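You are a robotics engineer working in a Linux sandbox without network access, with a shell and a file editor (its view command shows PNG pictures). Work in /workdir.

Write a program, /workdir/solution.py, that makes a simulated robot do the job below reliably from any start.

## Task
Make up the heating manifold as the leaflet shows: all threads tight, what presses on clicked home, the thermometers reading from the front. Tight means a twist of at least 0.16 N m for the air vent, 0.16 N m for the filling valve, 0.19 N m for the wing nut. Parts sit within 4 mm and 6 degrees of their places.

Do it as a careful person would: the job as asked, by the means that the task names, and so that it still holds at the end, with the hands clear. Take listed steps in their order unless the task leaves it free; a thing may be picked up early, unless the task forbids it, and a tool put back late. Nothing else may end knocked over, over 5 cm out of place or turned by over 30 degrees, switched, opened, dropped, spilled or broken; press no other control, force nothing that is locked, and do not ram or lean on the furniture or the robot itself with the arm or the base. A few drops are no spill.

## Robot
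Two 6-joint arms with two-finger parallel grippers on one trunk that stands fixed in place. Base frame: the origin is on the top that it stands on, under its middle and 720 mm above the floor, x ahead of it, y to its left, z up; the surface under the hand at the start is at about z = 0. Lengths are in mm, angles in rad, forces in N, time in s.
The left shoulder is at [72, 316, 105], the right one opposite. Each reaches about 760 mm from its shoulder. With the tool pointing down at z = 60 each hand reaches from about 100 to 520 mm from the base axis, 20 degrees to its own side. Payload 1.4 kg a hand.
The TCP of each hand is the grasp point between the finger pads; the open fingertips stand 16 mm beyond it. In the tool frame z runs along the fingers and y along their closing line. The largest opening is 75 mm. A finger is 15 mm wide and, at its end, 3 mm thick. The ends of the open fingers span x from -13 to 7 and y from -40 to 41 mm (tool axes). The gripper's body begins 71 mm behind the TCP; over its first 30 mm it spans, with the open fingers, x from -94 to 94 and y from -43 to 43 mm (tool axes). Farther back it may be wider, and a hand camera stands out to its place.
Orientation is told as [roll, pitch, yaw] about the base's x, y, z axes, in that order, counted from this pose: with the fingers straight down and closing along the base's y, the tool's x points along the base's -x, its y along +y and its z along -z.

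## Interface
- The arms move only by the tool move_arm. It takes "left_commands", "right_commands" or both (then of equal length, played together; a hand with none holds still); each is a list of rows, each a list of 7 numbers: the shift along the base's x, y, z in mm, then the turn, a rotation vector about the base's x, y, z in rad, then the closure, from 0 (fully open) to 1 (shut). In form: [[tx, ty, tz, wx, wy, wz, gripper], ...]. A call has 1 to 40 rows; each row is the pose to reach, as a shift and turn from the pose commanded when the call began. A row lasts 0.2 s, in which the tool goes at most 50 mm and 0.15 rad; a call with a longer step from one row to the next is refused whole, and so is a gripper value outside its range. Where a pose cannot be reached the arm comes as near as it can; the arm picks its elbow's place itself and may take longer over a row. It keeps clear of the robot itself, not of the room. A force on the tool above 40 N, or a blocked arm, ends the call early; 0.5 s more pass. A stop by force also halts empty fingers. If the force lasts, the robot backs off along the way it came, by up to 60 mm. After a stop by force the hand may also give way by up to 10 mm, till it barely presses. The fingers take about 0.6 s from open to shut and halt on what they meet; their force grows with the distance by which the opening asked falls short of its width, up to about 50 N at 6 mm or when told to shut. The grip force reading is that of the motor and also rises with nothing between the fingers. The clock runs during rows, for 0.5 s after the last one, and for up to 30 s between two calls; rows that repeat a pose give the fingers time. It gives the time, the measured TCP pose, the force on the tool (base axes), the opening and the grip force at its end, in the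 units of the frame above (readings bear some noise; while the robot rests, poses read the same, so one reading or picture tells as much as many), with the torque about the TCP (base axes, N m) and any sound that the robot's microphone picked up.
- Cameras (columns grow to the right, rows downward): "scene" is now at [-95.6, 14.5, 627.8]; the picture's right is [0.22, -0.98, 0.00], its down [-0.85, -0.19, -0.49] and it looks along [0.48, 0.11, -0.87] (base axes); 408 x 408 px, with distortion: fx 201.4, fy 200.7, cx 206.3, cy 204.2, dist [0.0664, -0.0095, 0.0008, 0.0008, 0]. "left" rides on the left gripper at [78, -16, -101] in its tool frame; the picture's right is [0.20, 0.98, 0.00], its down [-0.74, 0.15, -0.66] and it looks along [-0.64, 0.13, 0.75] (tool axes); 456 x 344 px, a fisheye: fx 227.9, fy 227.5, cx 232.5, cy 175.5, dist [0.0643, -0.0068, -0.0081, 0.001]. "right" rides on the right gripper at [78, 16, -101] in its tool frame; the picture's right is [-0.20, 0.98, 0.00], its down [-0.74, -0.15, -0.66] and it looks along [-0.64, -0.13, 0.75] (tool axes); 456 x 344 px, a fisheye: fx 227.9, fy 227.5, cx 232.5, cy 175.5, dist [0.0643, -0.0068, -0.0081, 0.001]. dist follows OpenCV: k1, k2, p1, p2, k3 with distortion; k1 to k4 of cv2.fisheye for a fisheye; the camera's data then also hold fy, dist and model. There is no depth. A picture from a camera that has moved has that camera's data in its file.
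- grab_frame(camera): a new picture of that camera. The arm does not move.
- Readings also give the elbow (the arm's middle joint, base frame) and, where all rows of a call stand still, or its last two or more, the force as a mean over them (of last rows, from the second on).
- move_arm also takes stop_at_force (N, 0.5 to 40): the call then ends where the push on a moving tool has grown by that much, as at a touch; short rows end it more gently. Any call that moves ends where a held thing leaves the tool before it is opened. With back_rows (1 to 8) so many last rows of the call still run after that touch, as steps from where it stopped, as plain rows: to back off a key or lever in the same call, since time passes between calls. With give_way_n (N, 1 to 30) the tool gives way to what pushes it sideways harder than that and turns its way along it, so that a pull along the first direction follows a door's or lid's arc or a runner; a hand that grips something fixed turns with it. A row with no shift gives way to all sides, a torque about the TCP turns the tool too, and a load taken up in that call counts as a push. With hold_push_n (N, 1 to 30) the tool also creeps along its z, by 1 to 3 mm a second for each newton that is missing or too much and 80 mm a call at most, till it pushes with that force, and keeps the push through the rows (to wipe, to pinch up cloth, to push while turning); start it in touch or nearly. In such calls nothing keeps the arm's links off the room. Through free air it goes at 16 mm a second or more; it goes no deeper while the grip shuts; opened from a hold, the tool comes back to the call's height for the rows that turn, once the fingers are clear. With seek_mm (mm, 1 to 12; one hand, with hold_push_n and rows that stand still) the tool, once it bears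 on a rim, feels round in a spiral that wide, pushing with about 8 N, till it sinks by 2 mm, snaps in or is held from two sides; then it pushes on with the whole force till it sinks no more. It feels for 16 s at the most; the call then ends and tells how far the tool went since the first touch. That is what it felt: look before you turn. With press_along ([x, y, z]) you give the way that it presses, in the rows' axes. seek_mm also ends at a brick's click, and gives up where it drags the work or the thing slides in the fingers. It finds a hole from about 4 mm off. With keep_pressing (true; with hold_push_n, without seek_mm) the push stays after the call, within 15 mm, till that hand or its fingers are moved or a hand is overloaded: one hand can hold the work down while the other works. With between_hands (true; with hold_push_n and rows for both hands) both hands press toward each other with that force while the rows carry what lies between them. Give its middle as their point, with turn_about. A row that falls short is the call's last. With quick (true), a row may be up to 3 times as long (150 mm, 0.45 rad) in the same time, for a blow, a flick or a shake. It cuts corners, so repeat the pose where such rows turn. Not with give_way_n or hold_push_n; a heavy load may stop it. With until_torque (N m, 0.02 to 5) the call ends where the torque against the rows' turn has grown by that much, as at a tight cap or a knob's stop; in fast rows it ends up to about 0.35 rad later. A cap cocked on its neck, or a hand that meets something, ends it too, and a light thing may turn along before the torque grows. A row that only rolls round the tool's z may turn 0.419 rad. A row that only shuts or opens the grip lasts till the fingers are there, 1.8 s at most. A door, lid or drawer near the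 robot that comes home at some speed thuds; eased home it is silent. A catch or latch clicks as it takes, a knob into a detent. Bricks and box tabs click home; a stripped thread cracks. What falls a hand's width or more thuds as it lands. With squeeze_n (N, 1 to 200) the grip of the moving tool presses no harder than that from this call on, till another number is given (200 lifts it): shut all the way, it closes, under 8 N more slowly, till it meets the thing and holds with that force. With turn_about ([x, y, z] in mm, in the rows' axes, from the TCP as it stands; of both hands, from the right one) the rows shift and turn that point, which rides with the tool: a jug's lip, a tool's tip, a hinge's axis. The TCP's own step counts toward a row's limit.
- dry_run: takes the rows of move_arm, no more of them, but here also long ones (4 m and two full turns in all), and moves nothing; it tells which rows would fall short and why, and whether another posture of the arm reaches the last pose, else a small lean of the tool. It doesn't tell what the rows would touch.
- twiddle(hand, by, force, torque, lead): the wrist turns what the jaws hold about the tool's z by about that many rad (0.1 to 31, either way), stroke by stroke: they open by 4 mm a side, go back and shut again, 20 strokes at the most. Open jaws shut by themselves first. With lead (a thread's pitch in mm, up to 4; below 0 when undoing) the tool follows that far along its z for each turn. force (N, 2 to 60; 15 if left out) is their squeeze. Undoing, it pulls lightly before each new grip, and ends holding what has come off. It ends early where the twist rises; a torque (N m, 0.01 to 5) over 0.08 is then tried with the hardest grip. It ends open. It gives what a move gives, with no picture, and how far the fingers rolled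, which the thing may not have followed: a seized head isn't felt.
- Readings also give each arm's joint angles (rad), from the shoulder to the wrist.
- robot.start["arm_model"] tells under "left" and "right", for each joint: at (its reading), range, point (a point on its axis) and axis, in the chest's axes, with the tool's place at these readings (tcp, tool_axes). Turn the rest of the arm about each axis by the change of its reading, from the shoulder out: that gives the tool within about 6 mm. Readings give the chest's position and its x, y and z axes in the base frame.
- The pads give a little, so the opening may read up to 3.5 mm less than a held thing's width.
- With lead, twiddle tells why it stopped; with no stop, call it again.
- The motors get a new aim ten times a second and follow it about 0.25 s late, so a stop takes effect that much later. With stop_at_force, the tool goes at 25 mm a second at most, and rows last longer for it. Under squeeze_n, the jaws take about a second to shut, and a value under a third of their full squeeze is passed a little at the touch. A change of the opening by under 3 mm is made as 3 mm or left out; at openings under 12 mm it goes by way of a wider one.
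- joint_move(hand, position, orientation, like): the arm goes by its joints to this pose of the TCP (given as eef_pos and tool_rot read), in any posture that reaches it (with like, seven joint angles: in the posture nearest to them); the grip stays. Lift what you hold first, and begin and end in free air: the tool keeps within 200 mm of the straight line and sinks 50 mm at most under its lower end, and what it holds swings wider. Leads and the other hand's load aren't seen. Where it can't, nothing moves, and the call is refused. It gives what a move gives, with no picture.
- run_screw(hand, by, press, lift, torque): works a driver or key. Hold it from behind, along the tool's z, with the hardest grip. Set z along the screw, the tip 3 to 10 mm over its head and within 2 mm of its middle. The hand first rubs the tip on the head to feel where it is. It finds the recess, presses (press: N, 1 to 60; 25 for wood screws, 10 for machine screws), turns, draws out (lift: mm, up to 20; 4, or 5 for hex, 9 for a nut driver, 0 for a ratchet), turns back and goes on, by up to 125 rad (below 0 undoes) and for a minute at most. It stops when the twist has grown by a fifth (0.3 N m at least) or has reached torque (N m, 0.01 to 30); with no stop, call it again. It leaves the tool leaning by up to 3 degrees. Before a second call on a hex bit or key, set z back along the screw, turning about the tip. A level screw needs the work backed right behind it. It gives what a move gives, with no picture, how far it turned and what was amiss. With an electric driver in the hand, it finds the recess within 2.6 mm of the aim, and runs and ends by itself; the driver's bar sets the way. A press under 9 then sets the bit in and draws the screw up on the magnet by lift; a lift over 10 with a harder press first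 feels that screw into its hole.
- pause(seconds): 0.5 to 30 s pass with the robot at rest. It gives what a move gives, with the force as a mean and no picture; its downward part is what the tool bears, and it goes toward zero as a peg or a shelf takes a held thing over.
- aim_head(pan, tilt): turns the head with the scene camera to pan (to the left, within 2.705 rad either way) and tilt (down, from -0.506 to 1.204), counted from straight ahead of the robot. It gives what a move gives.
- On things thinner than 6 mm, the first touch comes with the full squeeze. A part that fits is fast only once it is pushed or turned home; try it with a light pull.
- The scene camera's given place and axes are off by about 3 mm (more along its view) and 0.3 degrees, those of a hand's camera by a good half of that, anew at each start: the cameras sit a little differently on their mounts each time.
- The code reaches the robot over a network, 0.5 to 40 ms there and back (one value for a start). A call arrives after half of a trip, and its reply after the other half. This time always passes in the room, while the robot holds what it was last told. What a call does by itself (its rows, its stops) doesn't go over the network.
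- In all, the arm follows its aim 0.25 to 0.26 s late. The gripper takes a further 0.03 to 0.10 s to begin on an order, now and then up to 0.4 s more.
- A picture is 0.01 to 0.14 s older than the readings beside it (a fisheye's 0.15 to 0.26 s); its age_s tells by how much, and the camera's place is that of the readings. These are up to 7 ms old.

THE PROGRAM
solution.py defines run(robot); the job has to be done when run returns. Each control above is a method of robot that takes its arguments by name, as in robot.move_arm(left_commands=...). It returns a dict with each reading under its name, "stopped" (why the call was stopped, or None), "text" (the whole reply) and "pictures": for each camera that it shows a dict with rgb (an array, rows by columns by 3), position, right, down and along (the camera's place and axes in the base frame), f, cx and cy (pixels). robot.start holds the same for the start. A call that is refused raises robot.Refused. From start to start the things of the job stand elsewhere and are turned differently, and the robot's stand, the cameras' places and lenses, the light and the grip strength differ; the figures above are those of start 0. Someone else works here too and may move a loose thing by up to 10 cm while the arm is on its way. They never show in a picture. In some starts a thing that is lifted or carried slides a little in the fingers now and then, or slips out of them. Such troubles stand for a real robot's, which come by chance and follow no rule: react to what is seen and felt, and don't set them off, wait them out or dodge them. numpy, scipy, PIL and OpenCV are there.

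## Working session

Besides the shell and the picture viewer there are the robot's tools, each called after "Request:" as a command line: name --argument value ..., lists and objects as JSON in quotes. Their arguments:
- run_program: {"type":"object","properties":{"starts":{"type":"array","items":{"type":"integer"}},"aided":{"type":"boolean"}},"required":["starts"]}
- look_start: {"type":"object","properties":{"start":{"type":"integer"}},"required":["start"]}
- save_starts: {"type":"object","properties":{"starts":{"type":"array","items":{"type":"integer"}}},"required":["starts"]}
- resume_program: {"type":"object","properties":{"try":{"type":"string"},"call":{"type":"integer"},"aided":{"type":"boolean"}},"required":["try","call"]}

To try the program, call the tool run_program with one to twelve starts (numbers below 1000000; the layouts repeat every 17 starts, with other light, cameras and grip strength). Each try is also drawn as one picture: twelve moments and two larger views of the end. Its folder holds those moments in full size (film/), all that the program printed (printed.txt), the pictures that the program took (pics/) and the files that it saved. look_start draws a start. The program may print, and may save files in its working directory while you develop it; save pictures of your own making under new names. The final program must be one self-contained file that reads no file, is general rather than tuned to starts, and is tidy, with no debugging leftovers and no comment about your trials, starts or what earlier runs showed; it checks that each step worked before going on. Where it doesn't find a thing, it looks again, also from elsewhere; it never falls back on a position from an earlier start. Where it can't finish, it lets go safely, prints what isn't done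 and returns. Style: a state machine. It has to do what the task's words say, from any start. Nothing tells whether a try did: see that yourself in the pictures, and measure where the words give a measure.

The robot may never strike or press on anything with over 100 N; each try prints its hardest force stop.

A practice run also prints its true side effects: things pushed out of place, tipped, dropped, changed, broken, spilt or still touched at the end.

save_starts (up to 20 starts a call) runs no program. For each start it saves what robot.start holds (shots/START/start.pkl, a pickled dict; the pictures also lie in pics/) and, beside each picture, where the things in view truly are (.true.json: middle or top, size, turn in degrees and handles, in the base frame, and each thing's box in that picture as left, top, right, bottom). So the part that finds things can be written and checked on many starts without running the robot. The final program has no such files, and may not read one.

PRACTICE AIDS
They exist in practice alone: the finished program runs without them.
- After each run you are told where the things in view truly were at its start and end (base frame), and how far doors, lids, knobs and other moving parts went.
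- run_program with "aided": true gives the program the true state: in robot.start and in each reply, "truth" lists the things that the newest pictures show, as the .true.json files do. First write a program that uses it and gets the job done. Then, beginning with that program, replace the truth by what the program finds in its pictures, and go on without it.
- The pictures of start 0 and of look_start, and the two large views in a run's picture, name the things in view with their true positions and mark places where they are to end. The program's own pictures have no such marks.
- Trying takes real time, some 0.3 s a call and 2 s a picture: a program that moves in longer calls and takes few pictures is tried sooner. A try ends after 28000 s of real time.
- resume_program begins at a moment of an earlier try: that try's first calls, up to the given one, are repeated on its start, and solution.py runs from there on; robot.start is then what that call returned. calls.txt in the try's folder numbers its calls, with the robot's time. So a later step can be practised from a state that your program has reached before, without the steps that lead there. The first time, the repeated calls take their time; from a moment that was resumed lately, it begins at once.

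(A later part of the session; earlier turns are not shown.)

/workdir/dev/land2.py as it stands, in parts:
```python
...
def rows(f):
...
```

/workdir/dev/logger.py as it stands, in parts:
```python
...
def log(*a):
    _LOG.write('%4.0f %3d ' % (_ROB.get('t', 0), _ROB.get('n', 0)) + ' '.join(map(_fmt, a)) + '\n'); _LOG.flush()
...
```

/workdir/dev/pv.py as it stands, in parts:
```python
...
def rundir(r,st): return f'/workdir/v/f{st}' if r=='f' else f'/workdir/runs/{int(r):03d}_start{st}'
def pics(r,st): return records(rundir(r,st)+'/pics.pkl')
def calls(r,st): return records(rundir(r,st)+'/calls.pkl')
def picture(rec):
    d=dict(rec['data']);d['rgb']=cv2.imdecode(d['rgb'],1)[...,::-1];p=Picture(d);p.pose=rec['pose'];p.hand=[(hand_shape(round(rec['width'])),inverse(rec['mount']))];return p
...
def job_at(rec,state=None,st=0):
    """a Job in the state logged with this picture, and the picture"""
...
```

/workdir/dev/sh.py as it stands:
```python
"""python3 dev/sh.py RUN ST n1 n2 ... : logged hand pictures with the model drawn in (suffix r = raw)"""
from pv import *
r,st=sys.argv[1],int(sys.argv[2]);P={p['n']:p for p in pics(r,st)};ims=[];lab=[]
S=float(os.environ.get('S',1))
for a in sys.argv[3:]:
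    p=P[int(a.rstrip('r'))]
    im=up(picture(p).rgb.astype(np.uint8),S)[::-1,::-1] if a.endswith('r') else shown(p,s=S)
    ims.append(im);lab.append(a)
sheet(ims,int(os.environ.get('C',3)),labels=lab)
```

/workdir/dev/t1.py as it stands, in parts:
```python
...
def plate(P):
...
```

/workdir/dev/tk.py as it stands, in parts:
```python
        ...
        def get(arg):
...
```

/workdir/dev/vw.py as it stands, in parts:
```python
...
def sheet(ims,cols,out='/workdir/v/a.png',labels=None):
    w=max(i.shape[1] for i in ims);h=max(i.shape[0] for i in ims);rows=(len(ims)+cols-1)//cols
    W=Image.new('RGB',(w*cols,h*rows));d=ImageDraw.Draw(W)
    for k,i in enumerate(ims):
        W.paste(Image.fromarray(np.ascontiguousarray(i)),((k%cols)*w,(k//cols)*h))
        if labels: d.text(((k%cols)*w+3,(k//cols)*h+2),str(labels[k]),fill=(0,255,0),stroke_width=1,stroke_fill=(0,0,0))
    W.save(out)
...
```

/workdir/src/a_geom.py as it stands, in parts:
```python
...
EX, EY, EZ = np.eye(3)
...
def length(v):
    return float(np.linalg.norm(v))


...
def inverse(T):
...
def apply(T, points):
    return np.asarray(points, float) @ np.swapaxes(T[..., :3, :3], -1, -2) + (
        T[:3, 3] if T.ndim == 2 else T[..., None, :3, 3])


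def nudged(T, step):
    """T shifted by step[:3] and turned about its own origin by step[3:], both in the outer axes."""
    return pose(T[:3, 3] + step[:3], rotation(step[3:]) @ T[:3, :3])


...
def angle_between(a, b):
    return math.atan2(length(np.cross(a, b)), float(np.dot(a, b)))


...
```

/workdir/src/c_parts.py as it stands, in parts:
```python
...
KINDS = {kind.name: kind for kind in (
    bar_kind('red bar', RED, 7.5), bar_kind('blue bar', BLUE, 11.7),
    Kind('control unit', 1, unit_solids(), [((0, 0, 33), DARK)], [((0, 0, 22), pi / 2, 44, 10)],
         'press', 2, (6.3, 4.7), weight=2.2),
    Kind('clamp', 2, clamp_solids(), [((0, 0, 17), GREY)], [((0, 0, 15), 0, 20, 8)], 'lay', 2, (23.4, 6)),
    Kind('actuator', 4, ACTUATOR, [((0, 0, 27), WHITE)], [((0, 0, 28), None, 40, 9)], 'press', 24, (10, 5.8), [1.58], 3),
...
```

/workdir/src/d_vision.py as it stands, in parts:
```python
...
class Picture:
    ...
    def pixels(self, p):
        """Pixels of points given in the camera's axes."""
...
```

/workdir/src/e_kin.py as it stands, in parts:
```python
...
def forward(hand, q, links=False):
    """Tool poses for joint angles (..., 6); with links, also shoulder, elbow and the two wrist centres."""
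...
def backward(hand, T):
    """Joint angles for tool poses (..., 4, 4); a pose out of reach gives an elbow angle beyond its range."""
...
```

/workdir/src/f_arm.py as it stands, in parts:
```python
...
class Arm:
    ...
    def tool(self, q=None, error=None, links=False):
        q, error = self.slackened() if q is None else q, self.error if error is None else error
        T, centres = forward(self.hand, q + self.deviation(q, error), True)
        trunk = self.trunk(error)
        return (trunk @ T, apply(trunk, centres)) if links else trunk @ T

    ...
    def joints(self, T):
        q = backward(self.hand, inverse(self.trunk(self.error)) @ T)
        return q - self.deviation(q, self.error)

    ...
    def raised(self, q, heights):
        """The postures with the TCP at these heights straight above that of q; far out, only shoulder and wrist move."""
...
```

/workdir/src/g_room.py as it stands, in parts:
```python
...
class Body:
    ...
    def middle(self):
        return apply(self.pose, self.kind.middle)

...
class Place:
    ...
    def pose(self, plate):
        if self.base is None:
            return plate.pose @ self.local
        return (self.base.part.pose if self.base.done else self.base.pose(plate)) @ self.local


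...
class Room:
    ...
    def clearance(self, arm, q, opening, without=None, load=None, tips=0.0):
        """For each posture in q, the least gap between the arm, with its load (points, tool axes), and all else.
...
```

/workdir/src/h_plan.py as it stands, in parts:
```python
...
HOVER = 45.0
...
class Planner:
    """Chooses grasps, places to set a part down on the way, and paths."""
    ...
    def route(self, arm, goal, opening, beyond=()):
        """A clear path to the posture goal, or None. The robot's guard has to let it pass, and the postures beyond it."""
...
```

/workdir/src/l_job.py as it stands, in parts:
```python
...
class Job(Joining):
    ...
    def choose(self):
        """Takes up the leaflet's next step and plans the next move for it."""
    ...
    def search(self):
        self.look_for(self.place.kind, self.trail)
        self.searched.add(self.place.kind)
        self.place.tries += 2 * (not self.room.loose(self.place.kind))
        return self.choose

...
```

View /workdir/v/a.png

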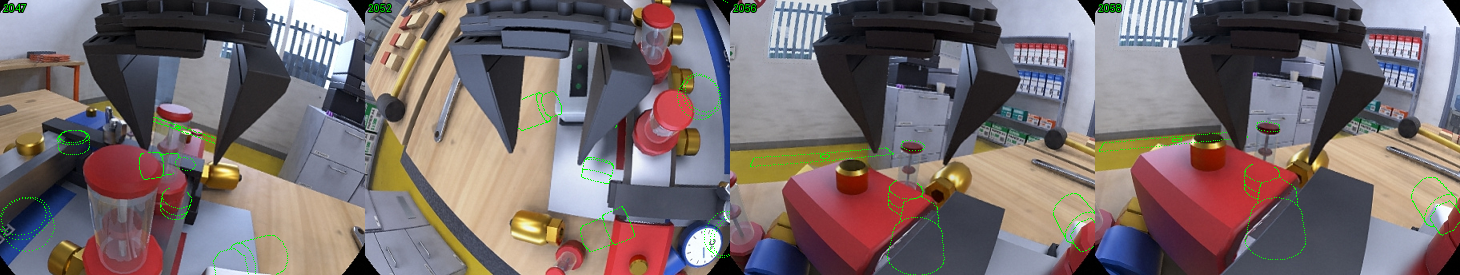

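```bash
cd /workdir/dev; cat > t81.py <<'E'
from pv import *
C={c[0]:c for c in calls(19,36)}
P={p['n']:p for p in pics(19,36)}
b,arm,pic=job_at(P[2038],st=36)
for n in range(2036,2044):
    if n in C:
        _,k,kw,o=C[n];print(n,k,len(kw.get('left_commands',[])),{x:o.get('left_'+x) for x in('eef_pos','force','width')})
        if k=='move_arm' and n>2038:
            T0=forward('left',np.delete(C[max(m for m in C if m<n and 'left_joint angles' in C[m][3])][3]['left_joint angles'],2))
            R=np.array(kw['left_commands']);T=np.array([nudged(T0,r[:6]) for r in R]);q=backward('left',T)
            print(' z',T[:,2,3].round(),'\n y',T[:,1,3].round(),'\n clear',b.room.clearance(arm,q,50).round(),'\n open',((1-R[:,6])*75).round()[:2], 'tilt',np.arccos(-T[:,2,2]).round(1)[::3])
print(b.room.plate.pose[:3,3])
E
python3 t81.py; S=1 C=3 python3 sh.py 19 36 2035 2038 2043
```

```text
2036 move_arm 4 {'eef_pos': [450.9, -33.8, 87.1], 'force': [0.2, -1.6, 0.7], 'width': 42.2}
2037 move_arm 8 {'eef_pos': [451.2, -33.3, 129.9], 'force': [1.7, -0.8, 0.2], 'width': 42.2}
2039 dry_run 17 {'eef_pos': None, 'force': None, 'width': None}
2040 move_arm 23 {'eef_pos': [453.9, 266.0, 113.2], 'force': [-0.4, -10.9, 12.5], 'width': 50.5}
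 z [134. 131. 129. 127. 125. 122. 120. 117. 114. 111. 108. 105. 101.  98.  94.  90.  86.  82.  78.  74.  69.  65.  61.] 
 y [-33. -15.   3.  20.  37.  54.  71.  87. 103. 119. 135. 151. 167. 183. 199. 215. 231. 247. 263. 279. 295. 311. 327.] 
 clear [15.  8.  5.  8. -3. -0. 12. 19. 19. 19. 16. 16. 19. 19. 19. 19. 19. 19. 19. 19. 19. 16.  7.] 
 open [50. 50.] tilt [0.4 0.4 0.3 0.3 0.3 0.3 0.4 0.4]
2041 move_arm 5 {'eef_pos': [454.2, 319.7, 109.2], 'force': [0.9, -7.4, 9.5], 'width': 50.5}
 z [109. 106. 106. 106. 106.] 
 y [282. 297. 297. 297. 297.] 
 clear [19. 19. 19. 19. 19.] 
 open [50. 50.] tilt [0.4 0.5]
2042 joint_move 0 {'eef_pos': [454.0, 320.3, 109.0], 'force': [3.0, -9.5, 10.0], 'width': 50.6}
[404.067 -41.742   0.   ]
```

View /workdir/v/a.png

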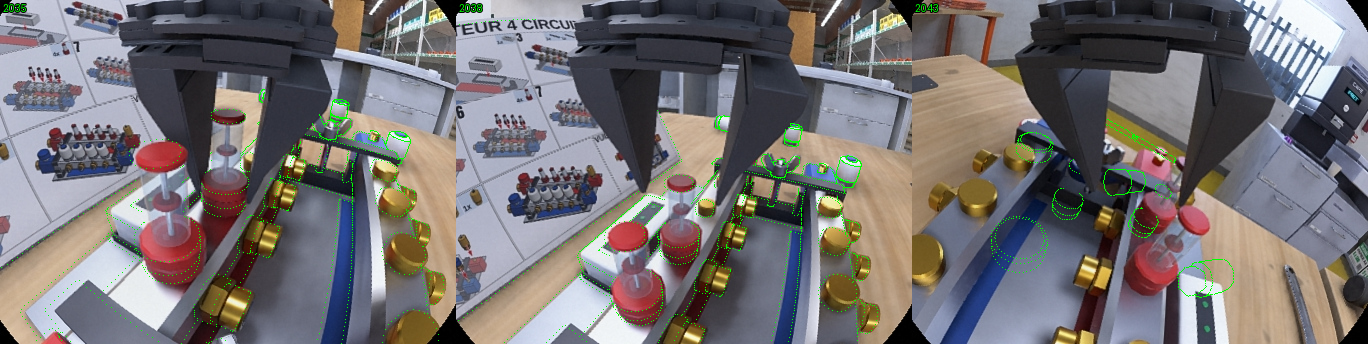

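```bash
cd /workdir/dev; cat >> t81.py <<'E'
print('----')
R=np.array(C[2040][2]['left_commands']+[]);q0=np.delete(C[2037][3]['left_joint angles'],2)
arm.q=q0;goal=np.delete(C[2042][3]['left_joint angles'],2)
D=np.array(C[2039][2]['left_commands']);T0=forward('left',q0);qd=backward('left',np.array([nudged(T0,r[:6]) for r in D]))
print(qd.round(2)[[0,4,8,12,13,14,15,16]])
goal=qd[-2]
q=np.linspace(q0,goal,40);print(b.room.clearance(arm,q,50).round());print(arm.tool(q)[:,2,3].round())
print([(p.kind.name,p.middle.round()) for p in b.room.parts if p.kind.name=='flow meter'])
E
python3 t81.py | sed -n '/----/,$p'
```

```text
----
[[ 0.7   0.87  0.52  1.34  1.4  -0.62]
 [ 0.49  0.69  0.9   1.24  1.55  0.  ]
 [ 0.29  0.51  1.27  1.12  1.72  0.62]
 [ 0.09  0.33  1.64  1.    1.9   1.24]
 [ 0.04  0.29  1.73  0.97  1.94  1.39]
 [-0.    0.24  1.82  0.94  1.99  1.55]
 [-0.05  0.2   1.91  0.91  2.04  1.7 ]
 [-0.05  0.35  1.9   0.88  2.04  1.7 ]]
[15. 12.  7.  6.  8.  9.  2. -5. -3.  5. 12. 16. 15. 19. 10.  8.  6.  6. 12. 10. 15. 15. 18. 19. 19. 19. 19. 19. 19. 19. 19. 18. 15. 13. 11. 10. 10.  9. 11.  9.]
[119. 118. 116. 114. 113. 111. 110. 108. 107. 105. 103. 102. 100.  98.  97.  95.  93.  91.  89.  87.  85.  83.  81.  79.  77.  75.  73.  71.  68.  66.  64.  62.  60.  58.  56.  53.  51.  49.  48.  46.]
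[('flow meter', array([405., 365.,  29.])), ('flow meter', array([459.,  33.,  86.])), ('flow meter', array([459., -17.,  86.])), ('flow meter', array([477., 400.,  29.]))]
```

```bash
cd /workdir/dev; cat >> t81.py <<'E'
print('=====')
arm.load=None
for op in (50,):
    p=b.planner.route(arm,goal,op);print(len(p),np.round(p,2))
ck=open('/workdir/runs/019_start36/ck_2038.bin','rb').read()
import io,zlib
class U(pickle.Unpickler):
    def find_class(s,m,n):
        return globals()[n] if n in globals() and m not in('numpy','builtins') and not m.startswith('numpy') else super().find_class(m,n)
    def persistent_load(s,i):
        t,v=i
        return globals()[v] if t=='g' else KINDS[v] if t=='k' else KINDS[v].shape if t=='s' else None
b2,n=U(io.BytesIO(zlib.decompress(ck))).load();b2.planner=Planner(b2.room);a2=b2.arms[1];a2.would_pass=lambda p:True
print(a2.q.round(2),a2.opening,a2.width,a2.load,[(p.kind.name,p.middle.round()) for p in b2.room.parts if p.kind.name=='flow meter'])
print(b2.room.clearance(a2,np.linspace(a2.q,goal,40),50).round());print(np.round(b2.planner.route(a2,goal,50),2))
E
python3 t81.py | sed -n '/=====/,$p'
```

```text
=====
4 [[ 0.69  0.76  0.35  1.46  1.39 -0.62]
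 [ 0.83  0.37  1.37  1.29  2.14  1.13]
 [-0.05  0.16  1.76  1.11  2.04  1.7 ]
 [-0.05  0.2   1.91  0.91  2.04  1.7 ]]
[ 0.7   0.74  0.82  1.13  1.39 -0.62] 42.2 42.2 None [('flow meter', array([405., 365.,  29.])), ('flow meter', array([459.,  33.,  86.])), ('flow meter', array([459., -17.,  86.])), ('flow meter', array([477., 400.,  29.]))]
[15. 12.  7.  6.  7.  9.  2. -5. -3.  5. 12. 16. 15. 19. 10.  8.  7.  6. 12. 10. 15. 15. 18. 19. 19. 19. 19. 19. 19. 19. 19. 18. 16. 13. 11. 10. 10.  9. 11.  9.]
[[ 0.69  0.76  0.35  1.46  1.39 -0.62]
 [ 0.83  0.37  1.37  1.29  2.14  1.13]
 [-0.05  0.16  1.76  1.11  2.04  1.7 ]
 [-0.05  0.2   1.91  0.91  2.04  1.7 ]]
```

```bash
cd /workdir/dev; cat >> pv.py <<'E'
def from_checkpoint(r,st,n):
    import io,zlib
    class U(pickle.Unpickler):
        def find_class(s,m,n): return globals()[n] if n in globals() and m!='builtins' and not m.startswith('numpy') else super().find_class(m,n)
        def persistent_load(s,i):
            t,v=i
            return globals()[v] if t=='g' else KINDS[v] if t=='k' else KINDS[v].shape if t=='s' else None
    b,n=U(io.BytesIO(zlib.decompress(open(rundir(r,st)+'/ck_%04d.bin'%n,'rb').read()))).load();b.planner=Planner(b.room)
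    for a in b.arms: a.would_pass=lambda p:True
    return b
E
cat > t82.py <<'E'
from pv import *
b=from_checkpoint(19,36,2038);b.choose();m=b.move;arm=m.arm
T=m.part.pose@m.part.kind.grasps[m.number];q=arm.joints(T);goal=arm.raised(q,[HOVER])[0];print(m.opening,goal.round(2),q.round(2))
print(b.room.clearance(arm,np.linspace(arm.q,goal,93),m.opening).round()[:40]);print(np.round(b.planner.route(arm,goal,m.opening),2))
C={c[0]:c for c in calls(19,36)};D=np.array(C[2039][2]['left_commands']);T0=forward('left',arm.aim);print(backward('left',np.array([nudged(T0,r[:6]) for r in D])).round(2)[[0,1,2,-4,-3,-2,-1]])
E
python3 t82.py
```

```text
50.0 [-0.04  0.2   1.83  1.02  2.07  1.72] [-0.04  0.34  1.83  0.99  2.07  1.72]
[15. 16. 13. 11.  9.  7.  6.  7.  7.  7. 10. 12.  9.  6.  3. -1. -3. -5. -5. -2.  1.  3.  8. 11. 15. 17. 19. 19. 19. 19. 19. 17. 17. 16. 16. 15. 14. 14. 13. 13.]
[[ 0.7   0.83  0.54  1.33  1.39 -0.62]
 [-0.04  0.2   1.83  1.02  2.07  1.72]]
[[ 0.7   0.83  0.54  1.33  1.39 -0.62]
 [ 0.65  0.78  0.62  1.31  1.44 -0.46]
 [ 0.6   0.74  0.71  1.29  1.48 -0.31]
 [ 0.06  0.29  1.66  1.06  1.98  1.41]
 [ 0.01  0.25  1.75  1.04  2.03  1.57]
 [-0.04  0.2   1.83  1.02  2.07  1.72]
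 [-0.04  0.34  1.83  0.99  2.07  1.72]]
```

```bash
cd /workdir/dev; cat land2.py; python3 land2.py nut 19 14 | cut -c1-260
```

```text
"""landings along (u) and across (v) the sight, z, and h"""
import re,sys,numpy as np,glob
num=r'-?\d*\.?\d+(?:e-?\d+)?'
def rows(f):
    kind=None;out=[];L=open(f).read().split('\n');scr=False;n=0
    for i,l in enumerate(L):
        m=re.match(r' *\d+ +\d+ PLAN (.*?) \[',l)
        if m: kind=m.group(1)
        if 'STATE offer' in l: n=0
        if 'scrub 0' in l: scr=True
        if ' lowered ' in l:
            v=[float(x) for x in re.findall(num,l[l.index('['):])]
            nx=next((x for x in L[i+1:i+8] if 'SEEN' in x),None)
            if nx is None: continue
            s=[float(x) for x in re.findall(num,nx[nx.index('['):])];a=s[-1];R=np.array([[np.cos(a),np.sin(a)],[-np.sin(a),np.cos(a)]])
            ok=any('STATE fasten' in x for x in L[i+1:i+9])
            out.append(dict(kind=kind,n=n,scr=scr,uv=R@s[:2],z=s[2],h=s[-2],F=v[-1],tilt=R@s[3:5],call=int(l.split()[1]),ok=ok,pre=R@v[:2],zpre=v[2]));scr=False;n+=1
    return out
if __name__=='__main__':
    most=int(sys.argv[3]) if len(sys.argv)>3 else 12
    for f in sorted(glob.glob('/workdir/runs/%03d_start*/log.txt'%int(sys.argv[2]))):
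        w=f.split('/')[3].split('start')[1];k=0
        for x in rows(f):
            if not re.search(sys.argv[1],x['kind']): continue
            if x['n']==0: print('\n',w,x['kind'][:5],x['call'],end=' ');
            if x['n']<most or x['ok']: print(('s%.0f'%x['z'] if x['scr'] else '(%.1f %.1f %.1f)'%(*x['uv'],x['z']))+'OK'*x['ok'],end=' ')

 34 right 552 (-0.4 -0.9 20.2) (-1.8 0.6 10.3)OK 
 34 left  906 (-1.2 0.1 7.5)OK 
 35 right 897 (-1.3 -1.0 17.3) (-0.5 -1.4 17.4) (-0.0 -0.9 17.6) (-1.0 -1.5 17.7) (-1.0 -0.5 17.8) (-0.3 -2.0 17.8) (-1.6 -1.3 17.9) (0.2 -1.0 17.9) (-4.4 -0.8 17.6) (-0.2 -0.3 17.7) (-1.9 -1.7 17.3) (-0.3 -1.5 17.4) 
 35 right 1016 (-0.5 -1.1 17.3) (-1.9 -1.0 17.0) (0.4 -1.4 17.0) (-1.8 -1.3 16.8) (-0.3 -0.6 16.8) (-0.9 -2.1 16.5) (-0.4 -1.0 16.5) (1.8 -1.1 16.8) (-3.1 -1.0 16.6) (0.2 -0.2 17.2) (-1.1 -1.8 17.3) (-1.5 -1.2 17.3) 
 35 right 1162 (-2.1 -0.7 16.8) (-0.4 -0.2 17.5) (1.1 -1.2 17.7) (-1.5 -0.8 17.7) (-0.2 -0.5 17.7) (-0.2 -2.0 17.5) (-0.1 -1.4 17.2) (0.8 -0.9 17.3) (-3.0 -0.9 16.8) (-1.1 1.5 7.0)OK 
 35 left  1750 (-1.3 -1.0 19.5) (-2.6 -1.0 19.8) (-3.5 -0.4 20.4) (-5.4 -0.0 20.6) (-4.8 0.2 20.9) (-4.3 -2.3 20.9) (-4.1 -1.6 20.5) (-0.6 -1.7 20.7) (-5.2 -0.8 20.1) (-2.5 -0.5 20.0) (-3.3 -1.7 19.8) (-4.2 -1.7 19.3) 
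 35 left  1872 (0.1 -1.3 18.9) (-3.0 -1.6 18.0) (-0.8 -1.2 17.4) (-2.3 -1.4 17.4) (-0.8 -0.1 16.6) (0.0 -2.2 16.2) (-1.0 -1.4 15.8) (-0.5 -1.6 15.3) (-1.4 -1.3 15.2) (1.8 -0.4 14.4) (-1.1 -2.8 15.1) (1.4 -0.9 14.7) 
 35 left  2048 (-1.9 -1.8 17.5) (-1.6 -0.8 18.0) (-1.5 -1.7 18.6) (-3.4 -0.5 18.7) (-1.9 -0.2 18.6) (-2.2 -1.3 18.4) (-2.4 -1.1 17.8) (-1.4 -0.7 17.2) (-3.1 -0.6 17.0) (1.1 -0.1 16.6) (-2.8 -2.7 16.0) (-0.4 -0.2 15.4) 
 35 left  2183 (-0.9 -1.5 15.7) (-0.5 -1.6 15.7) (0.2 -1.7 15.6) (-1.3 -1.8 15.8) (-0.0 -1.0 15.4) (-1.7 -2.9 16.3) (1.0 -1.3 15.6) (1.3 -2.5 15.4) (-1.5 -1.7 16.0) (0.2 -0.9 15.3) (-1.0 -2.9 16.1) (0.3 -2.0 15.9) 
 35 left  2329 (-0.8 -0.7 17.1) (-2.2 -0.5 19.0) (-1.4 -0.5 18.9) (-3.9 -0.6 20.4) (-3.7 -0.5 21.4) (-3.9 -1.8 21.1) (-4.1 -1.3 21.5) (-1.3 -1.7 20.7) (-5.8 -1.6 21.3) (-1.5 0.6 10.1)OK 
 36 right 626 (0.5 -1.5 18.5) (-0.1 -0.8 18.4) (-0.3 -0.7 18.2) (-1.9 0.3 7.9)OK 
 36 left  1104 (-0.5 -0.9 18.1) (-0.6 -0.9 18.2) (-0.2 -1.2 18.5) (-1.9 -0.8 18.7) (-1.3 -0.9 18.8) (-1.3 -2.2 19.0) (-2.6 -1.4 19.3) (-0.0 -2.1 19.9) (-3.7 -0.6 20.1) (-2.3 -0.8 20.2) (-2.8 -1.2 20.6) (-3.6 -1.6 20.2) 
 36 left  1229 (-0.3 -1.8 20.2) (-1.1 -1.6 20.0) (-1.7 -1.4 19.9) (-2.1 -0.8 18.9) (-2.0 -0.9 18.3) (-1.5 -2.0 17.9) (-0.6 -1.1 17.7) (0.8 -1.9 17.3) (-1.6 -2.0 17.4) (0.2 -0.3 16.4) (-0.3 -3.1 16.5) (0.4 -0.6 16.0) 
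 36 left  1373 (-0.2 0.8 16.7) (-0.7 -2.0 18.5) (-0.7 -1.6 19.0) (-2.2 -1.4 19.5) (-1.8 0.1 19.3) (-1.4 -1.8 20.6) (-2.0 -1.6 20.8) (-1.3 -1.3 21.1) (-3.3 -1.3 21.3) (-2.1 0.0 20.6) (-3.1 -1.7 20.9) (-3.4 -1.4 20.4) 
 36 left  1498 (-0.5 -1.5 20.4) (-1.2 -1.6 20.2) (-1.1 -0.9 19.9) (-3.1 -1.4 19.6) (-2.0 -0.4 19.0) (-0.8 -2.1 19.0) (1.2 -1.0 17.9) (0.6 -1.1 16.5) (-1.6 -1.6 16.0) (1.9 -0.1 14.8) (1.0 -2.9 14.7) (1.2 -0.8 14.6) 
 36 left  1656 (0.2 -0.1 17.9) (-0.2 -0.1 18.1) (-0.4 0.0 17.9) (-1.7 -0.1 7.3)OK 
 37 right 432 (0.1 0.4 6.6)OK 
 38 right 440 (0.4 -0.3 7.6)OK 
 38 left  775 (-1.6 1.0 17.5) (0.9 1.1 17.4) (1.5 -0.1 6.4)OK 
 39 right 2574 (-0.2 -1.0 18.7) (-2.1 -0.5 18.6) (0.1 0.7 17.8) (-0.8 -0.1 18.2) (-1.5 -0.1 18.1) (-1.8 -1.1 18.1) (-0.8 -0.2 17.9) (1.1 -0.8 17.9) (-2.9 0.4 17.9) (-0.3 0.1 17.8) (-1.2 -1.8 17.6) (-1.2 -0.2 17.5) 
 39 right 2726 (-0.5 -0.7 17.5) (-0.8 -0.8 17.7) (-0.0 -0.4 17.7) (-1.2 -0.1 17.7) (-0.5 0.6 17.8) (-0.7 -1.3 17.8) (-0.1 -1.2 17.9) (2.1 -2.9 18.2) (-1.8 -0.6 17.9) (-0.1 0.5 17.7) (-2.0 -1.2 18.1) (-1.7 -0.3 18.2) 
 39 right 2876 (-0.5 -0.7 18.0) (-0.4 -1.0 18.0) (-0.2 -0.3 18.4) (-0.8 -1.1 18.9) (-2.1 0.7 18.9) (-2.6 -1.0 19.0) (-3.0 0.3 19.3) (0.5 -1.4 19.6) (-4.0 -0.2 19.1) (-1.2 0.3 19.0) (-3.5 -1.0 18.7) (-2.4 -0.7 19.1) 
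 39 right 3006 (0.1 -2.2 19.2) (-2.6 0.5 18.9) (-1.0 -0.2 19.3) (-2.4 -0.2 19.6) (-2.0 -0.0 19.9) (-2.5 -1.4 20.0) (-2.6 -1.1 19.5) (-1.3 -0.7 19.2) (-4.1 -0.3 18.7) (-0.8 -0.4 18.5) (-2.3 -2.0 18.3) (-1.7 -0.9 18.4) 
 39 right 3144 (-0.0 -1.3 18.4) (-1.2 -0.6 18.4) (-1.2 0.4 18.4) (-1.9 -0.1 18.6) (-1.2 -0.2 18.5) (-0.9 -1.8 18.6) (-0.9 -1.0 18.6) (0.4 -1.0 18.9) (-4.1 0.4 18.8) (-0.8 0.4 18.8) (-2.8 -1.4 18.8) (-1.7 -0.3 18.7) 
 39 right 3279 (0.2 -1.2 19.0) (-1.8 -0.3 18.7) (0.4 -1.6 18.7) (-1.9 -1.3 18.7) (-0.5 -0.7 18.7) (-1.1 -1.0 18.5) (-1.1 -1.1 18.3) (0.9 -0.8 18.4) (-3.1 -0.8 18.4) (-0.6 -0.3 18.3) (-1.6 -2.3 18.5) (-1.1 -0.7 18.6) 
 39 right 3414 (-0.1 -0.4 18.5) (-1.2 -1.0 18.8) (-0.6 -1.0 19.1) (-2.2 -1.1 19.4) (-2.2 -0.1 19.5) (-2.0 -1.4 19.7) (-2.4 -0.9 20.0) (-0.7 -1.3 20.0) (-4.5 -0.1 19.9) (-1.0 0.1 19.4) (-4.1 -0.7 19.5) (-2.0 -1.4 19.5) 
 39 right 3530 (-0.0 -1.6 19.6) (-0.4 -1.6 19.9) (-0.8 -1.3 20.0) (-2.7 -1.1 20.2) (-2.0 -0.8 20.0) (-1.8 -2.0 19.7) (-2.0 -1.4 19.9) (-1.0 -0.9 19.7) (-4.0 -0.6 19.8) (-2.3 0.3 20.0) (-3.4 -0.9 20.2) (-2.2 -1.5 20.2) 
 39 right 3662 (0.3 -1.0 17.6) (0.5 -2.3 17.6) (1.2 -1.3 17.2) (-1.0 -0.5 17.3) (-0.5 0.2 17.1) (-1.1 -1.4 16.9) (-0.4 -0.4 16.6) (1.3 -0.7 16.6) (-1.8 -0.2 16.2) (1.2 1.1 15.1) (-0.1 -1.5 16.8) (0.4 -0.6 17.0) 
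 39 right 3788 (-0.6 -1.2 16.8) (-1.1 -1.3 16.8) (-0.7 -0.7 17.0) (-1.6 -1.1 17.4) (-1.9 0.1 17.4) (-0.8 -1.1 16.9) (-0.8 0.6 17.0) (0.1 0.1 17.1) (-2.2 -0.1 16.9) (1.4 -0.1 16.8) (-0.9 -1.3 16.7) (-0.5 -0.6 16.9) 
 39 right 3922 (-0.4 -0.8 18.7) (-0.9 -0.9 19.0) (-0.4 -1.1 19.3) (-1.5 -1.9 19.4) (-1.4 -0.8 19.6) (-2.3 -1.5 19.8) (-1.4 -2.4 19.8) (0.1 -1.2 19.7) (-3.2 -0.7 19.5) (-0.8 -0.7 19.5) (-2.8 -1.1 19.6) (-1.9 -0.9 19.4) 
 39 right 4037 (0.4 0.1 18.6) (-0.6 -0.8 19.3) (-1.0 -0.5 19.4) (-3.2 -0.2 19.5) (-2.2 -0.0 19.3) (-2.2 -1.1 19.4) (-1.8 -1.1 19.5) (-0.6 -0.9 19.5) (-4.6 0.2 19.6) (-0.4 0.3 19.0) (-2.9 -1.3 19.6) (-1.8 -1.1 19.8) 
 39 right 4169 (0.8 -1.1 17.3) (-0.0 -1.5 17.5) (0.7 -1.4 17.7) (-0.5 -0.9 18.0) (0.3 -1.1 18.3) (-0.7 -2.5 18.7) (1.3 -2.8 18.8) (1.2 -1.5 18.8) (-3.3 -0.3 18.7) (-0.4 -1.0 18.6) (-1.1 -2.7 18.8) (-1.1 -0.7 18.7) 
 39 right 4291 (-1.2 -1.0 18.9) (-0.5 -0.7 18.7) (-0.2 -0.7 18.7) (-2.6 0.1 18.8) (-0.9 -1.2 18.9) (-1.1 -1.4 18.8) (-0.9 -1.4 19.0) (0.1 -0.9 18.9) (-3.0 -0.8 18.9) (-0.6 -0.5 19.1) (-1.6 -1.9 19.2) (-1.8 -0.6 19.1) 
 39 right 4433 (0.3 -2.0 18.4) (-1.7 -0.9 18.7) (0.0 -0.2 18.9) (-2.8 -0.7 19.7) (-2.5 0.1 19.9) (-2.3 -2.0 19.8) (-1.6 -1.5 19.8) (-0.1 -1.9 19.8) (-3.6 -1.3 19.6) (-0.8 0.2 19.5) (-3.4 -1.6 19.6) (-1.4 -1.5 19.5) 
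 39 right 4547 (1.0 -1.8 20.1) (-2.2 -0.1 20.2) (-0.8 -1.3 20.2) (-3.6 -1.0 20.5) (-1.7 -1.0 20.2) (-2.2 -1.0 20.0) (-1.3 -1.6 20.1) (-0.1 -1.6 19.9) (-3.4 -1.0 20.2) (-2.4 -0.3 20.3) (-2.8 -1.5 20.5) (-1.8 -1.5 20.6) 
 39 right 4684 (-0.3 -1.1 19.3) (-0.4 -1.3 19.4) (-0.7 -0.6 19.2) (-2.5 -0.9 19.2) (-2.3 0.0 19.0) (-2.9 -1.2 19.2) (-2.1 -1.1 18.9) (-0.5 -0.1 18.7) (-4.2 -1.0 18.5) (-1.2 0.2 18.4) (-1.9 -1.3 18.9) (-2.3 -0.4 19.5) 
 39 right 4807 (-0.0 -1.5 18.7) (-2.6 -0.0 18.7) (-0.3 -1.9 18.4) (-1.9 -0.9 18.3) (-1.5 -0.7 18.1) (-1.5 -1.7 17.6) (-1.5 -0.9 17.5) (-0.6 -2.5 17.8) (-2.4 -0.8 17.6) (0.6 0.3 16.8) (-0.7 -1.1 16.7) (-0.3 -0.4 16.6) 
 39 right 4943 (0.5 -1.5 19.2) (-1.4 -0.8 19.2) (-0.1 -1.3 19.4) (-1.9 -1.1 19.3) (-2.5 -0.7 19.6) (-1.6 -1.7 19.7) (-1.7 -1.7 19.9) (-0.3 -2.0 20.2) (-4.1 -0.4 20.3) (-2.5 0.3 20.4) (-3.7 -1.1 20.5) (-3.8 -0.5 20.4) 
 39 right 5056 (-1.2 -0.4 20.3) (-0.8 -1.6 20.0) (-0.1 -1.5 19.8) (-2.5 -0.9 20.0) (-2.3 -0.3 20.1) (-1.6 -1.9 20.2) (-2.0 -0.9 20.1) (-1.0 -0.7 20.0) (-3.5 -0.8 19.8) (-1.3 -0.2 19.8) (-3.0 -1.4 19.7) (-1.7 -1.5 19.6) 
 39 right 5198 (-1.7 -0.7 19.3) (-0.8 -0.9 19.4) (-0.3 -0.6 20.3) (-4.4 -0.0 20.6) (-3.0 -0.5 20.7) (-3.8 -1.4 20.8) (-3.6 -1.0 20.5) (-2.6 -0.0 20.3) (-5.3 0.3 19.9) (-1.4 0.0 19.6) (-4.0 -0.5 19.7) (-2.9 0.0 19.4) 
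 39 right 5323 (-1.8 0.1 19.7) (-2.2 -1.6 19.4) (-1.1 -1.1 19.3) (-3.0 -0.2 19.0) (-3.0 0.3 19.2) (-3.0 -0.6 19.0) (-2.7 -0.5 18.6) (-1.3 -0.5 18.5) (-4.0 -0.8 18.7) (-0.6 -0.2 18.6) (-3.0 -0.7 18.3) (-2.4 0.1 18.6) 
 39 right 5465 (-0.6 -1.1 19.3) (-1.5 -0.9 19.2) (-1.4 -0.9 19.0) (-2.2 -1.1 18.4) (-0.9 -0.4 18.3) (-1.5 -1.7 18.3) (-1.3 -0.2 18.0) (0.5 0.4 17.4) (-2.7 0.2 18.1) (1.3 1.4 7.6)OK 
 39 left  5658 (-0.5 0.5 17.0) (-0.8 -0.3 17.0) (-0.1 -1.3 17.2) (-1.1 -1.7 17.5) (-1.3 -0.7 17.5) (-0.3 -2.5 18.0) (-0.4 -1.2 17.9) (1.1 0.1 8.2)OK 
 41 right 499 (-2.2 0.3 19.6) (0.2 -0.5 9.2)OK 
 41 left  870 (-1.6 -0.6 21.1) (-0.5 -0.4 20.4) (-3.0 -0.9 21.0) (-3.4 -0.1 21.0) (-3.5 0.2 21.5) (-3.0 -1.4 21.1) (-4.3 -0.6 20.6) (-0.8 -0.5 20.0) (-4.4 0.1 19.5) (-3.5 -0.8 19.3) (-2.9 -1.4 18.8) (-4.1 -0.8 19.1) 
 41 left  990 (-1.0 -0.7 18.9) (-1.1 -0.8 18.7) (-1.9 -0.9 18.1) (-3.1 -2.5 17.6) (-0.8 0.4 18.1) (-1.7 -3.1 17.4) (-1.4 -2.8 17.3) (2.0 -1.5 16.8) (-2.4 -2.5 17.2) (1.1 1.3 6.3)OK 
 42 right 495 (0.5 -0.4 18.3) (0.4 -0.1 18.0) (0.5 -0.4 17.7) (-0.6 0.7 7.1)OK 
 42 left  859 (-1.0 1.7 7.0)OK 
 43 right 493 (0.7 0.1 17.6) (-0.8 0.8 7.1)OK 
 43 left  970 (-2.1 0.8 16.1) (-1.8 0.5 16.0) (-0.1 0.6 5.6)OK 
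 44 right 780 (-2.2 -0.3 17.9) (0.3 -0.7 6.9)OK 
 44 left  1311 (-0.4 0.1 7.9)OK 
 46 right 637 (0.2 -1.0 7.3)OK 
 46 left  963 (-0.6 -0.4 7.8)OK 
 48 right 635 (-1.4 -1.8 19.9) (-2.9 -1.1 20.1) (-3.0 -1.9 20.9) (-6.0 -1.7 20.6) (-4.0 -1.1 19.2) (-6.2 -3.1 18.8) (-2.0 -2.0 18.3) (-4.3 -8.2 18.1) (-1.8 -9.0 18.5) (-0.2 -0.6 7.5)OK 
 48 left  1269 (0.5 -0.5 19.4) (0.9 -1.8 19.4) (-1.1 -1.1 18.8) (-1.8 -1.1 8.8)OK 
```

```bash
cd /workdir/dev; cat > t83.py <<'E'
from land2 import *
for run in (15,16,17,18,19):
    X=[x for f in glob.glob('/workdir/runs/%03d_start*/log.txt'%run) for x in rows(f) if 'nut' in x['kind']] if run>17 else []
    if X: print(run,'scrubs',sum(x['scr'] for x in X),'ok',sum(x['scr'] and x['ok'] for x in X),'landings',sum(not x['scr'] for x in X),'ok',sum(x['ok'] and not x['scr'] for x in X))
S=((0, 0), (0, 0), (0.8, 0), (-0.8, 0), (0, 0.8), (0, -0.8), (0, 0), (1.6, 0), (-1.6, 0), (0.7, 0.9), (-0.7, -0.9), (0, 0))
for kind in ('nut','valve','vent','meter','actuator','thermo','clamp'):
  for f in sorted(glob.glob('/workdir/runs/019_start*/log.txt')) if kind=='nut' else [None]:
    X=[x for g in ([f] if f else glob.glob('/workdir/runs/019_start*/log.txt')) for x in rows(g) if kind in x['kind'] and not x['ok'] and not x['scr']]
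    if len(X)>(20 if f else 3):
        d=np.array([x['uv']-x['pre'] for x in X]);v=np.array([x['pre'][1]-S[x['n']%12][1] for x in X]);t=np.array([x['tilt'] for x in X])
        print(kind,f and f[-10:-8],len(X),'seen-pre',np.median(d,0).round(2),d.std(0).round(2),'pre v - aim',np.median(v).round(2),v.std().round(2),'tilt',t.mean(0).round(2),t.std(0).round(2),'F',np.median([x['F'] for x in X]),'z-zpre',np.median([x['z']-x['zpre'] for x in X]).round(1))
E
python3 t83.py; awk '$2>=2726 && $2<2760' ../runs/019_start39/log.txt | grep -E "steered|lowered|SEEN|hold" | cut -c1-120 | head -12
```

```text
18 scrubs 15 ok 2 landings 20 ok 5
19 scrubs 0 ok 0 landings 491 ok 23
nut 35 90 seen-pre [-1.44 -0.97] [0.88 0.42] pre v - aim -0.22 0.35 tilt [-0.01  0.  ] [0.03 0.02] F 3.18 z-zpre 1.0
nut 36 54 seen-pre [ 0.01 -1.08] [0.76 0.5 ] pre v - aim -0.19 0.34 tilt [-0.   -0.01] [0.02 0.01] F 2.9450000000000003 z-zpre 1.1
nut 39 280 seen-pre [ 0.34 -1.37] [0.69 0.57] pre v - aim 0.53 0.46 tilt [-0.02  0.02] [0.01 0.02] F 3.995 z-zpre 0.3
nut 41 22 seen-pre [-1.31 -0.24] [0.96 0.85] pre v - aim -0.47 0.5 tilt [-0.   -0.01] [0.02 0.02] F 3.17 z-zpre 0.3
valve None 19 seen-pre [1.48 0.06] [1.1 0.4] pre v - aim 0.03 0.47 tilt [-0.  0.] [0.01 0.01] F 5.94 z-zpre 0.6
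vent None 37 seen-pre [-0.45 -1.06] [1.23 1.06] pre v - aim 0.09 0.49 tilt [-0.    0.01] [0.01 0.01] F 4.44 z-zpre 0.9
meter None 22 seen-pre [0.43 0.85] [1.06 1.22] pre v - aim -0.32 1.84 tilt [ 0.   -0.01] [0.03 0.02] F 4.41 z-zpre 0.5
clamp None 94 seen-pre [ 0.5  -0.04] [1.19 0.69] pre v - aim 0.28 1.13 tilt [0. 0.] [0.03 0.04] F 5.0 z-zpre 0.4
4497 2726   lowered [-0.9 -1.7 17.3|-0.012 -0.035 0.080] F 3.19
4497 2727    hold wing nut sup 0.846 first 0.846 n 84.2 moved [-0.068 -0.039 -0.08 0 -0.005 0.006] w 17.7
4497 2727    SEEN [0.7 -0.5 17.5|-0.011 -0.043 0.077] h 17.1 view 1.63
4504 2730    hold wing nut sup 0.807 first 0.807 n 80.9 moved [0.14 0.081 -0.088 0.001 0.002 -0.003] w 17.7
4504 2730    SEEN [1.3 -1.3 25.4|-0.023 -0.052 0.081] h 24.4 view 1.61
4514 2733   steered [-0.187 0.011 0 0.002 0.038 -0.065] from [-1.1 1.1 0.0|0.011 0.036 -0.081] beyond 0.026
4518 2735   lowered [-0.5 -0.9 17.5|-0.006 -0.036 0.064] F 3.59
4518 2736    hold wing nut sup 0.864 first 0.864 n 86.7 moved [0.049 -0.07 -0.111 0 0 0.005] w 17.7
4518 2736    SEEN [0.8 -0.8 17.7|-0.013 -0.042 0.059] h 17.1 view 1.61
4525 2739    hold wing nut sup 0.818 first 0.818 n 81.5 moved [0.035 0.075 -0.024 -0 0.002 -0.005] w 17.7
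4525 2739    SEEN [1.0 -1.4 20.7|-0.019 -0.047 0.064] h 19.6 view 1.6
4541 2743   steered [-0.2 -0.3 0.0|-0.002 0.030 -0.125] from [-0.9 2.0 0.0|0.014 0.039 -0.064] beyond -0.036
```

```bash
cd /workdir/dev; cat > nuts.py <<'E'
"""nuts.py RUN [kind] : compact story of the handling of one kind"""
import re,sys,glob
kind=sys.argv[2] if len(sys.argv)>2 else 'wing nut'
for f in sorted(glob.glob('/workdir/runs/%03d_start*/log.txt'%int(sys.argv[1]))):
    out=[];on=False;land=0
    for l in open(f):
        n=l.split()[1] if len(l.split())>1 else ''
        m=re.search(r' (PLAN|CLEAR) (.*?) \[ *(\S+) +(\S+) +(\S+)\]',l)
        if m: on=kind in m.group(2);z=m.group(5);arm=re.search(r'(left|right) cost',l)
        if not on: continue
        if ' lowered ' in l: land+=1;continue
        t=None
        if 'NO PLAN' in l: t='NP'
        elif m and 'CLEAR' in l: t='C'
        elif '  grip ' in l: g=re.search(r'width (\S+) of (\S+) loose (\S)',l);t='%s%s%s:%.0f/%s'%(arm.group(1)[0] if arm else '',n,'L'*(g.group(3)=='T'),float(g.group(1)),g.group(2))
        elif 'set down' in l and 'lean' in l: t='v%.1f'%float(l.split()[-1])
        elif 'TROUBLE' in l: t=next((v for k,v in {'left the tool':'SLIP','slipped':'SLIP','not where':'gone','otherwise':'oth','get down':'blk','not close':'X','no room to turn':'NRT','no room to set':'NRS','clear way':'NW','onto its':'NO','rim':'RIM','made out':'UNS'}.items() if k in l),'T?')
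        elif 'DONE' in l: t='DONE|'
        elif 'STATE fasten' in l: t='on'
        if t: out+=['%dx'%land]*(land>0)+[t];land=0
    print(f.split('start')[1][:-8],' '.join(out)[:int(sys.argv[3]) if len(sys.argv)>3 else 420])
E
python3 nuts.py 19
```

```text
34 r519:43/44 v0.1 r540:43/44 2x on DONE| r868:43/44 v0.5 l893:43/44 1x on DONE|
35 r863:43/44 v0.5 r885:43/44 12x NO 12x NO v0.0 r1146:43/44 10x on DONE| r1587:43/44 v1.6 r1610:42/44 SLIP r1629:43/44 v1.6 r1652:0/44 X oth r1670:43/44 v1.6 r1694:0/44 X oth SLIP gone NP r1732:43/44 12x NO 12x NO v0.0 r2035:43/44 12x NO 12x NO v0.0 r2312:42/44 10x on NRT
36 r554:42/44 v0.5 r576:42/44 SLIP r590:42/44 v0.5 r612:42/44 4x on r940:42/44 on DONE| NP r987:42/44 v1.6 r1010:41/44 SLIP r1026:42/44 v1.6 r1049:0/44 X oth r1068:42/44 v0.1 r1090:42/44 12x NO 12x NO v0.0 r1359:42/44 12x NO 12x NO v0.0 l1642:42/44 4x on DONE|
37 C 199:42/44 v0.4 r418:42/44 1x on DONE| blk r740:41/44 v1.6 r761:10/44 X oth oth r780:0/44 X oth NP oth r809:38/44 v1.6 gone NP NW NW NW NP NW
38 r404:43/44 v0.1 r428:43/44 1x on DONE| r723L:13/22 v1.6 r747:3/44 X oth r763:43/44 3x on DONE|
39 C 225:42/44 v0.1 l2558:18/18 12x NO 12x NO v0.0 l2860:42/44 12x NO 12x NO v0.0 l3131:18/18 12x NO 12x NO v0.0 l3401:18/18 12x NO 12x NO v0.0 l3650:42/44 12x NO 12x NO v0.0 l3910:18/18 12x NO 12x NO v0.0 l4156:18/18 12x NO 12x NO v0.0 l4417:18/18 12x NO 12x NO v0.0 l4671:42/44 12x NO 12x NO v0.0 l4930:18/18 12x NO 12x NO v0.0 l5182:42/44 12x NO 12x NO v0.0 l5451:42/44 10x on NRT r5604:42/44 v0.1 l5628:42/44 8x on DONE
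41 r457:42/44 v0.1 r482:42/44 2x on DONE| r798:42/44 v1.6 blk r831:41/44 SLIP r854:42/44 12x NO 10x on NRT l1112:42/44 on DONE|
42 C 240:43/44 v0.5 r484:42/44 4x on DONE| r820:42/44 v0.5 l845:42/44 1x on l1120:42/44 on DONE|
43 r457:42/44 v0.4 r479:42/44 2x on DONE| r790:42/44 NRS SLIP r818L:0/44 X oth r834:0/44 X oth r849:42/44 v1.6 r870:41/44 NRS v1.6 blk blk l926:41/44 SLIP NP l958:42/44 3x on
44 oth r746:42/44 v0.3 r769:43/44 2x on r1085:42/44 on DONE| r1211L:35/46 v1.6 r1232:41/44 SLIP r1248:42/44 v1.6 r1273:41/44 v0.4 r1295:42/44 1x on NRT l1346:43/44 on X NP NP NP NW gone NP NW NW NP
46 C 267:43/44 v1.6 r602:42/44 v0.3 r624:43/44 1x on DONE| r929:41/44 v0.3 r950:43/44 1x on SLIP oth r1273:42/44 on SLIP NP gone NP NP NP NP
48 r600:43/44 v0.4 r622:43/44 10x on SLIP oth r1043:42/44 on SLIP r1063:43/44 v1.6 r1090:15/44 X gone NP oth r1113:23/18 X blk blk r1149:23/18 X oth oth oth r1177:23/18 X blk blk r1215:24/18 X NP blk r1241:24/18 X r1253:43/44 4x on NRT
```

```bash
cd /workdir/dev; cat > t84.py <<'E'
from pv import *
ims=[];lab=[]
for a in sys.argv[2:]:
    st,n=map(int,a.split(':')[:2]);P=pics(sys.argv[1],st);i=max(k for k,p in enumerate(P) if p['n']<n);rec=P[i];pic=picture(rec)
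    nuts=[T for nm,T,m,pl,h in rec['state']['parts'] if nm=='wing nut' and not h];tcp=(pic.pose@inverse(rec['mount']))[:3,3]
    T=min(nuts,key=lambda T:length(T[:3,3]-tcp));uv=pic.pixels(apply(inverse(pic.pose)@T,[0,0,11]));x,y=np.rint(uv).astype(int)
    im=cv2.resize(np.ascontiguousarray(pic.rgb[max(y-42,0):y+42,max(x-58,0):x+58][::-1,::-1]),(261,189),interpolation=cv2.INTER_CUBIC)
    ims.append(im);lab.append(a+' %.1f'%angle_between(T[:3,2],EZ))
sheet(ims,6,labels=lab)
E
python3 t84.py 19 34:519:init 35:1587:init 36:554:init 41:798:init 43:790:init 48:600:init 35:1610:laidSLIP 35:1652:laid0 36:1010:laidSLIP 37:761:laid10 41:831:laidSLIP 46:602:laidOK 35:1629:drop 35:1670:eject 36:1026:drop 41:854:drop 44:1248:drop 44:1273:laidOK
```

```text
(no output)
```

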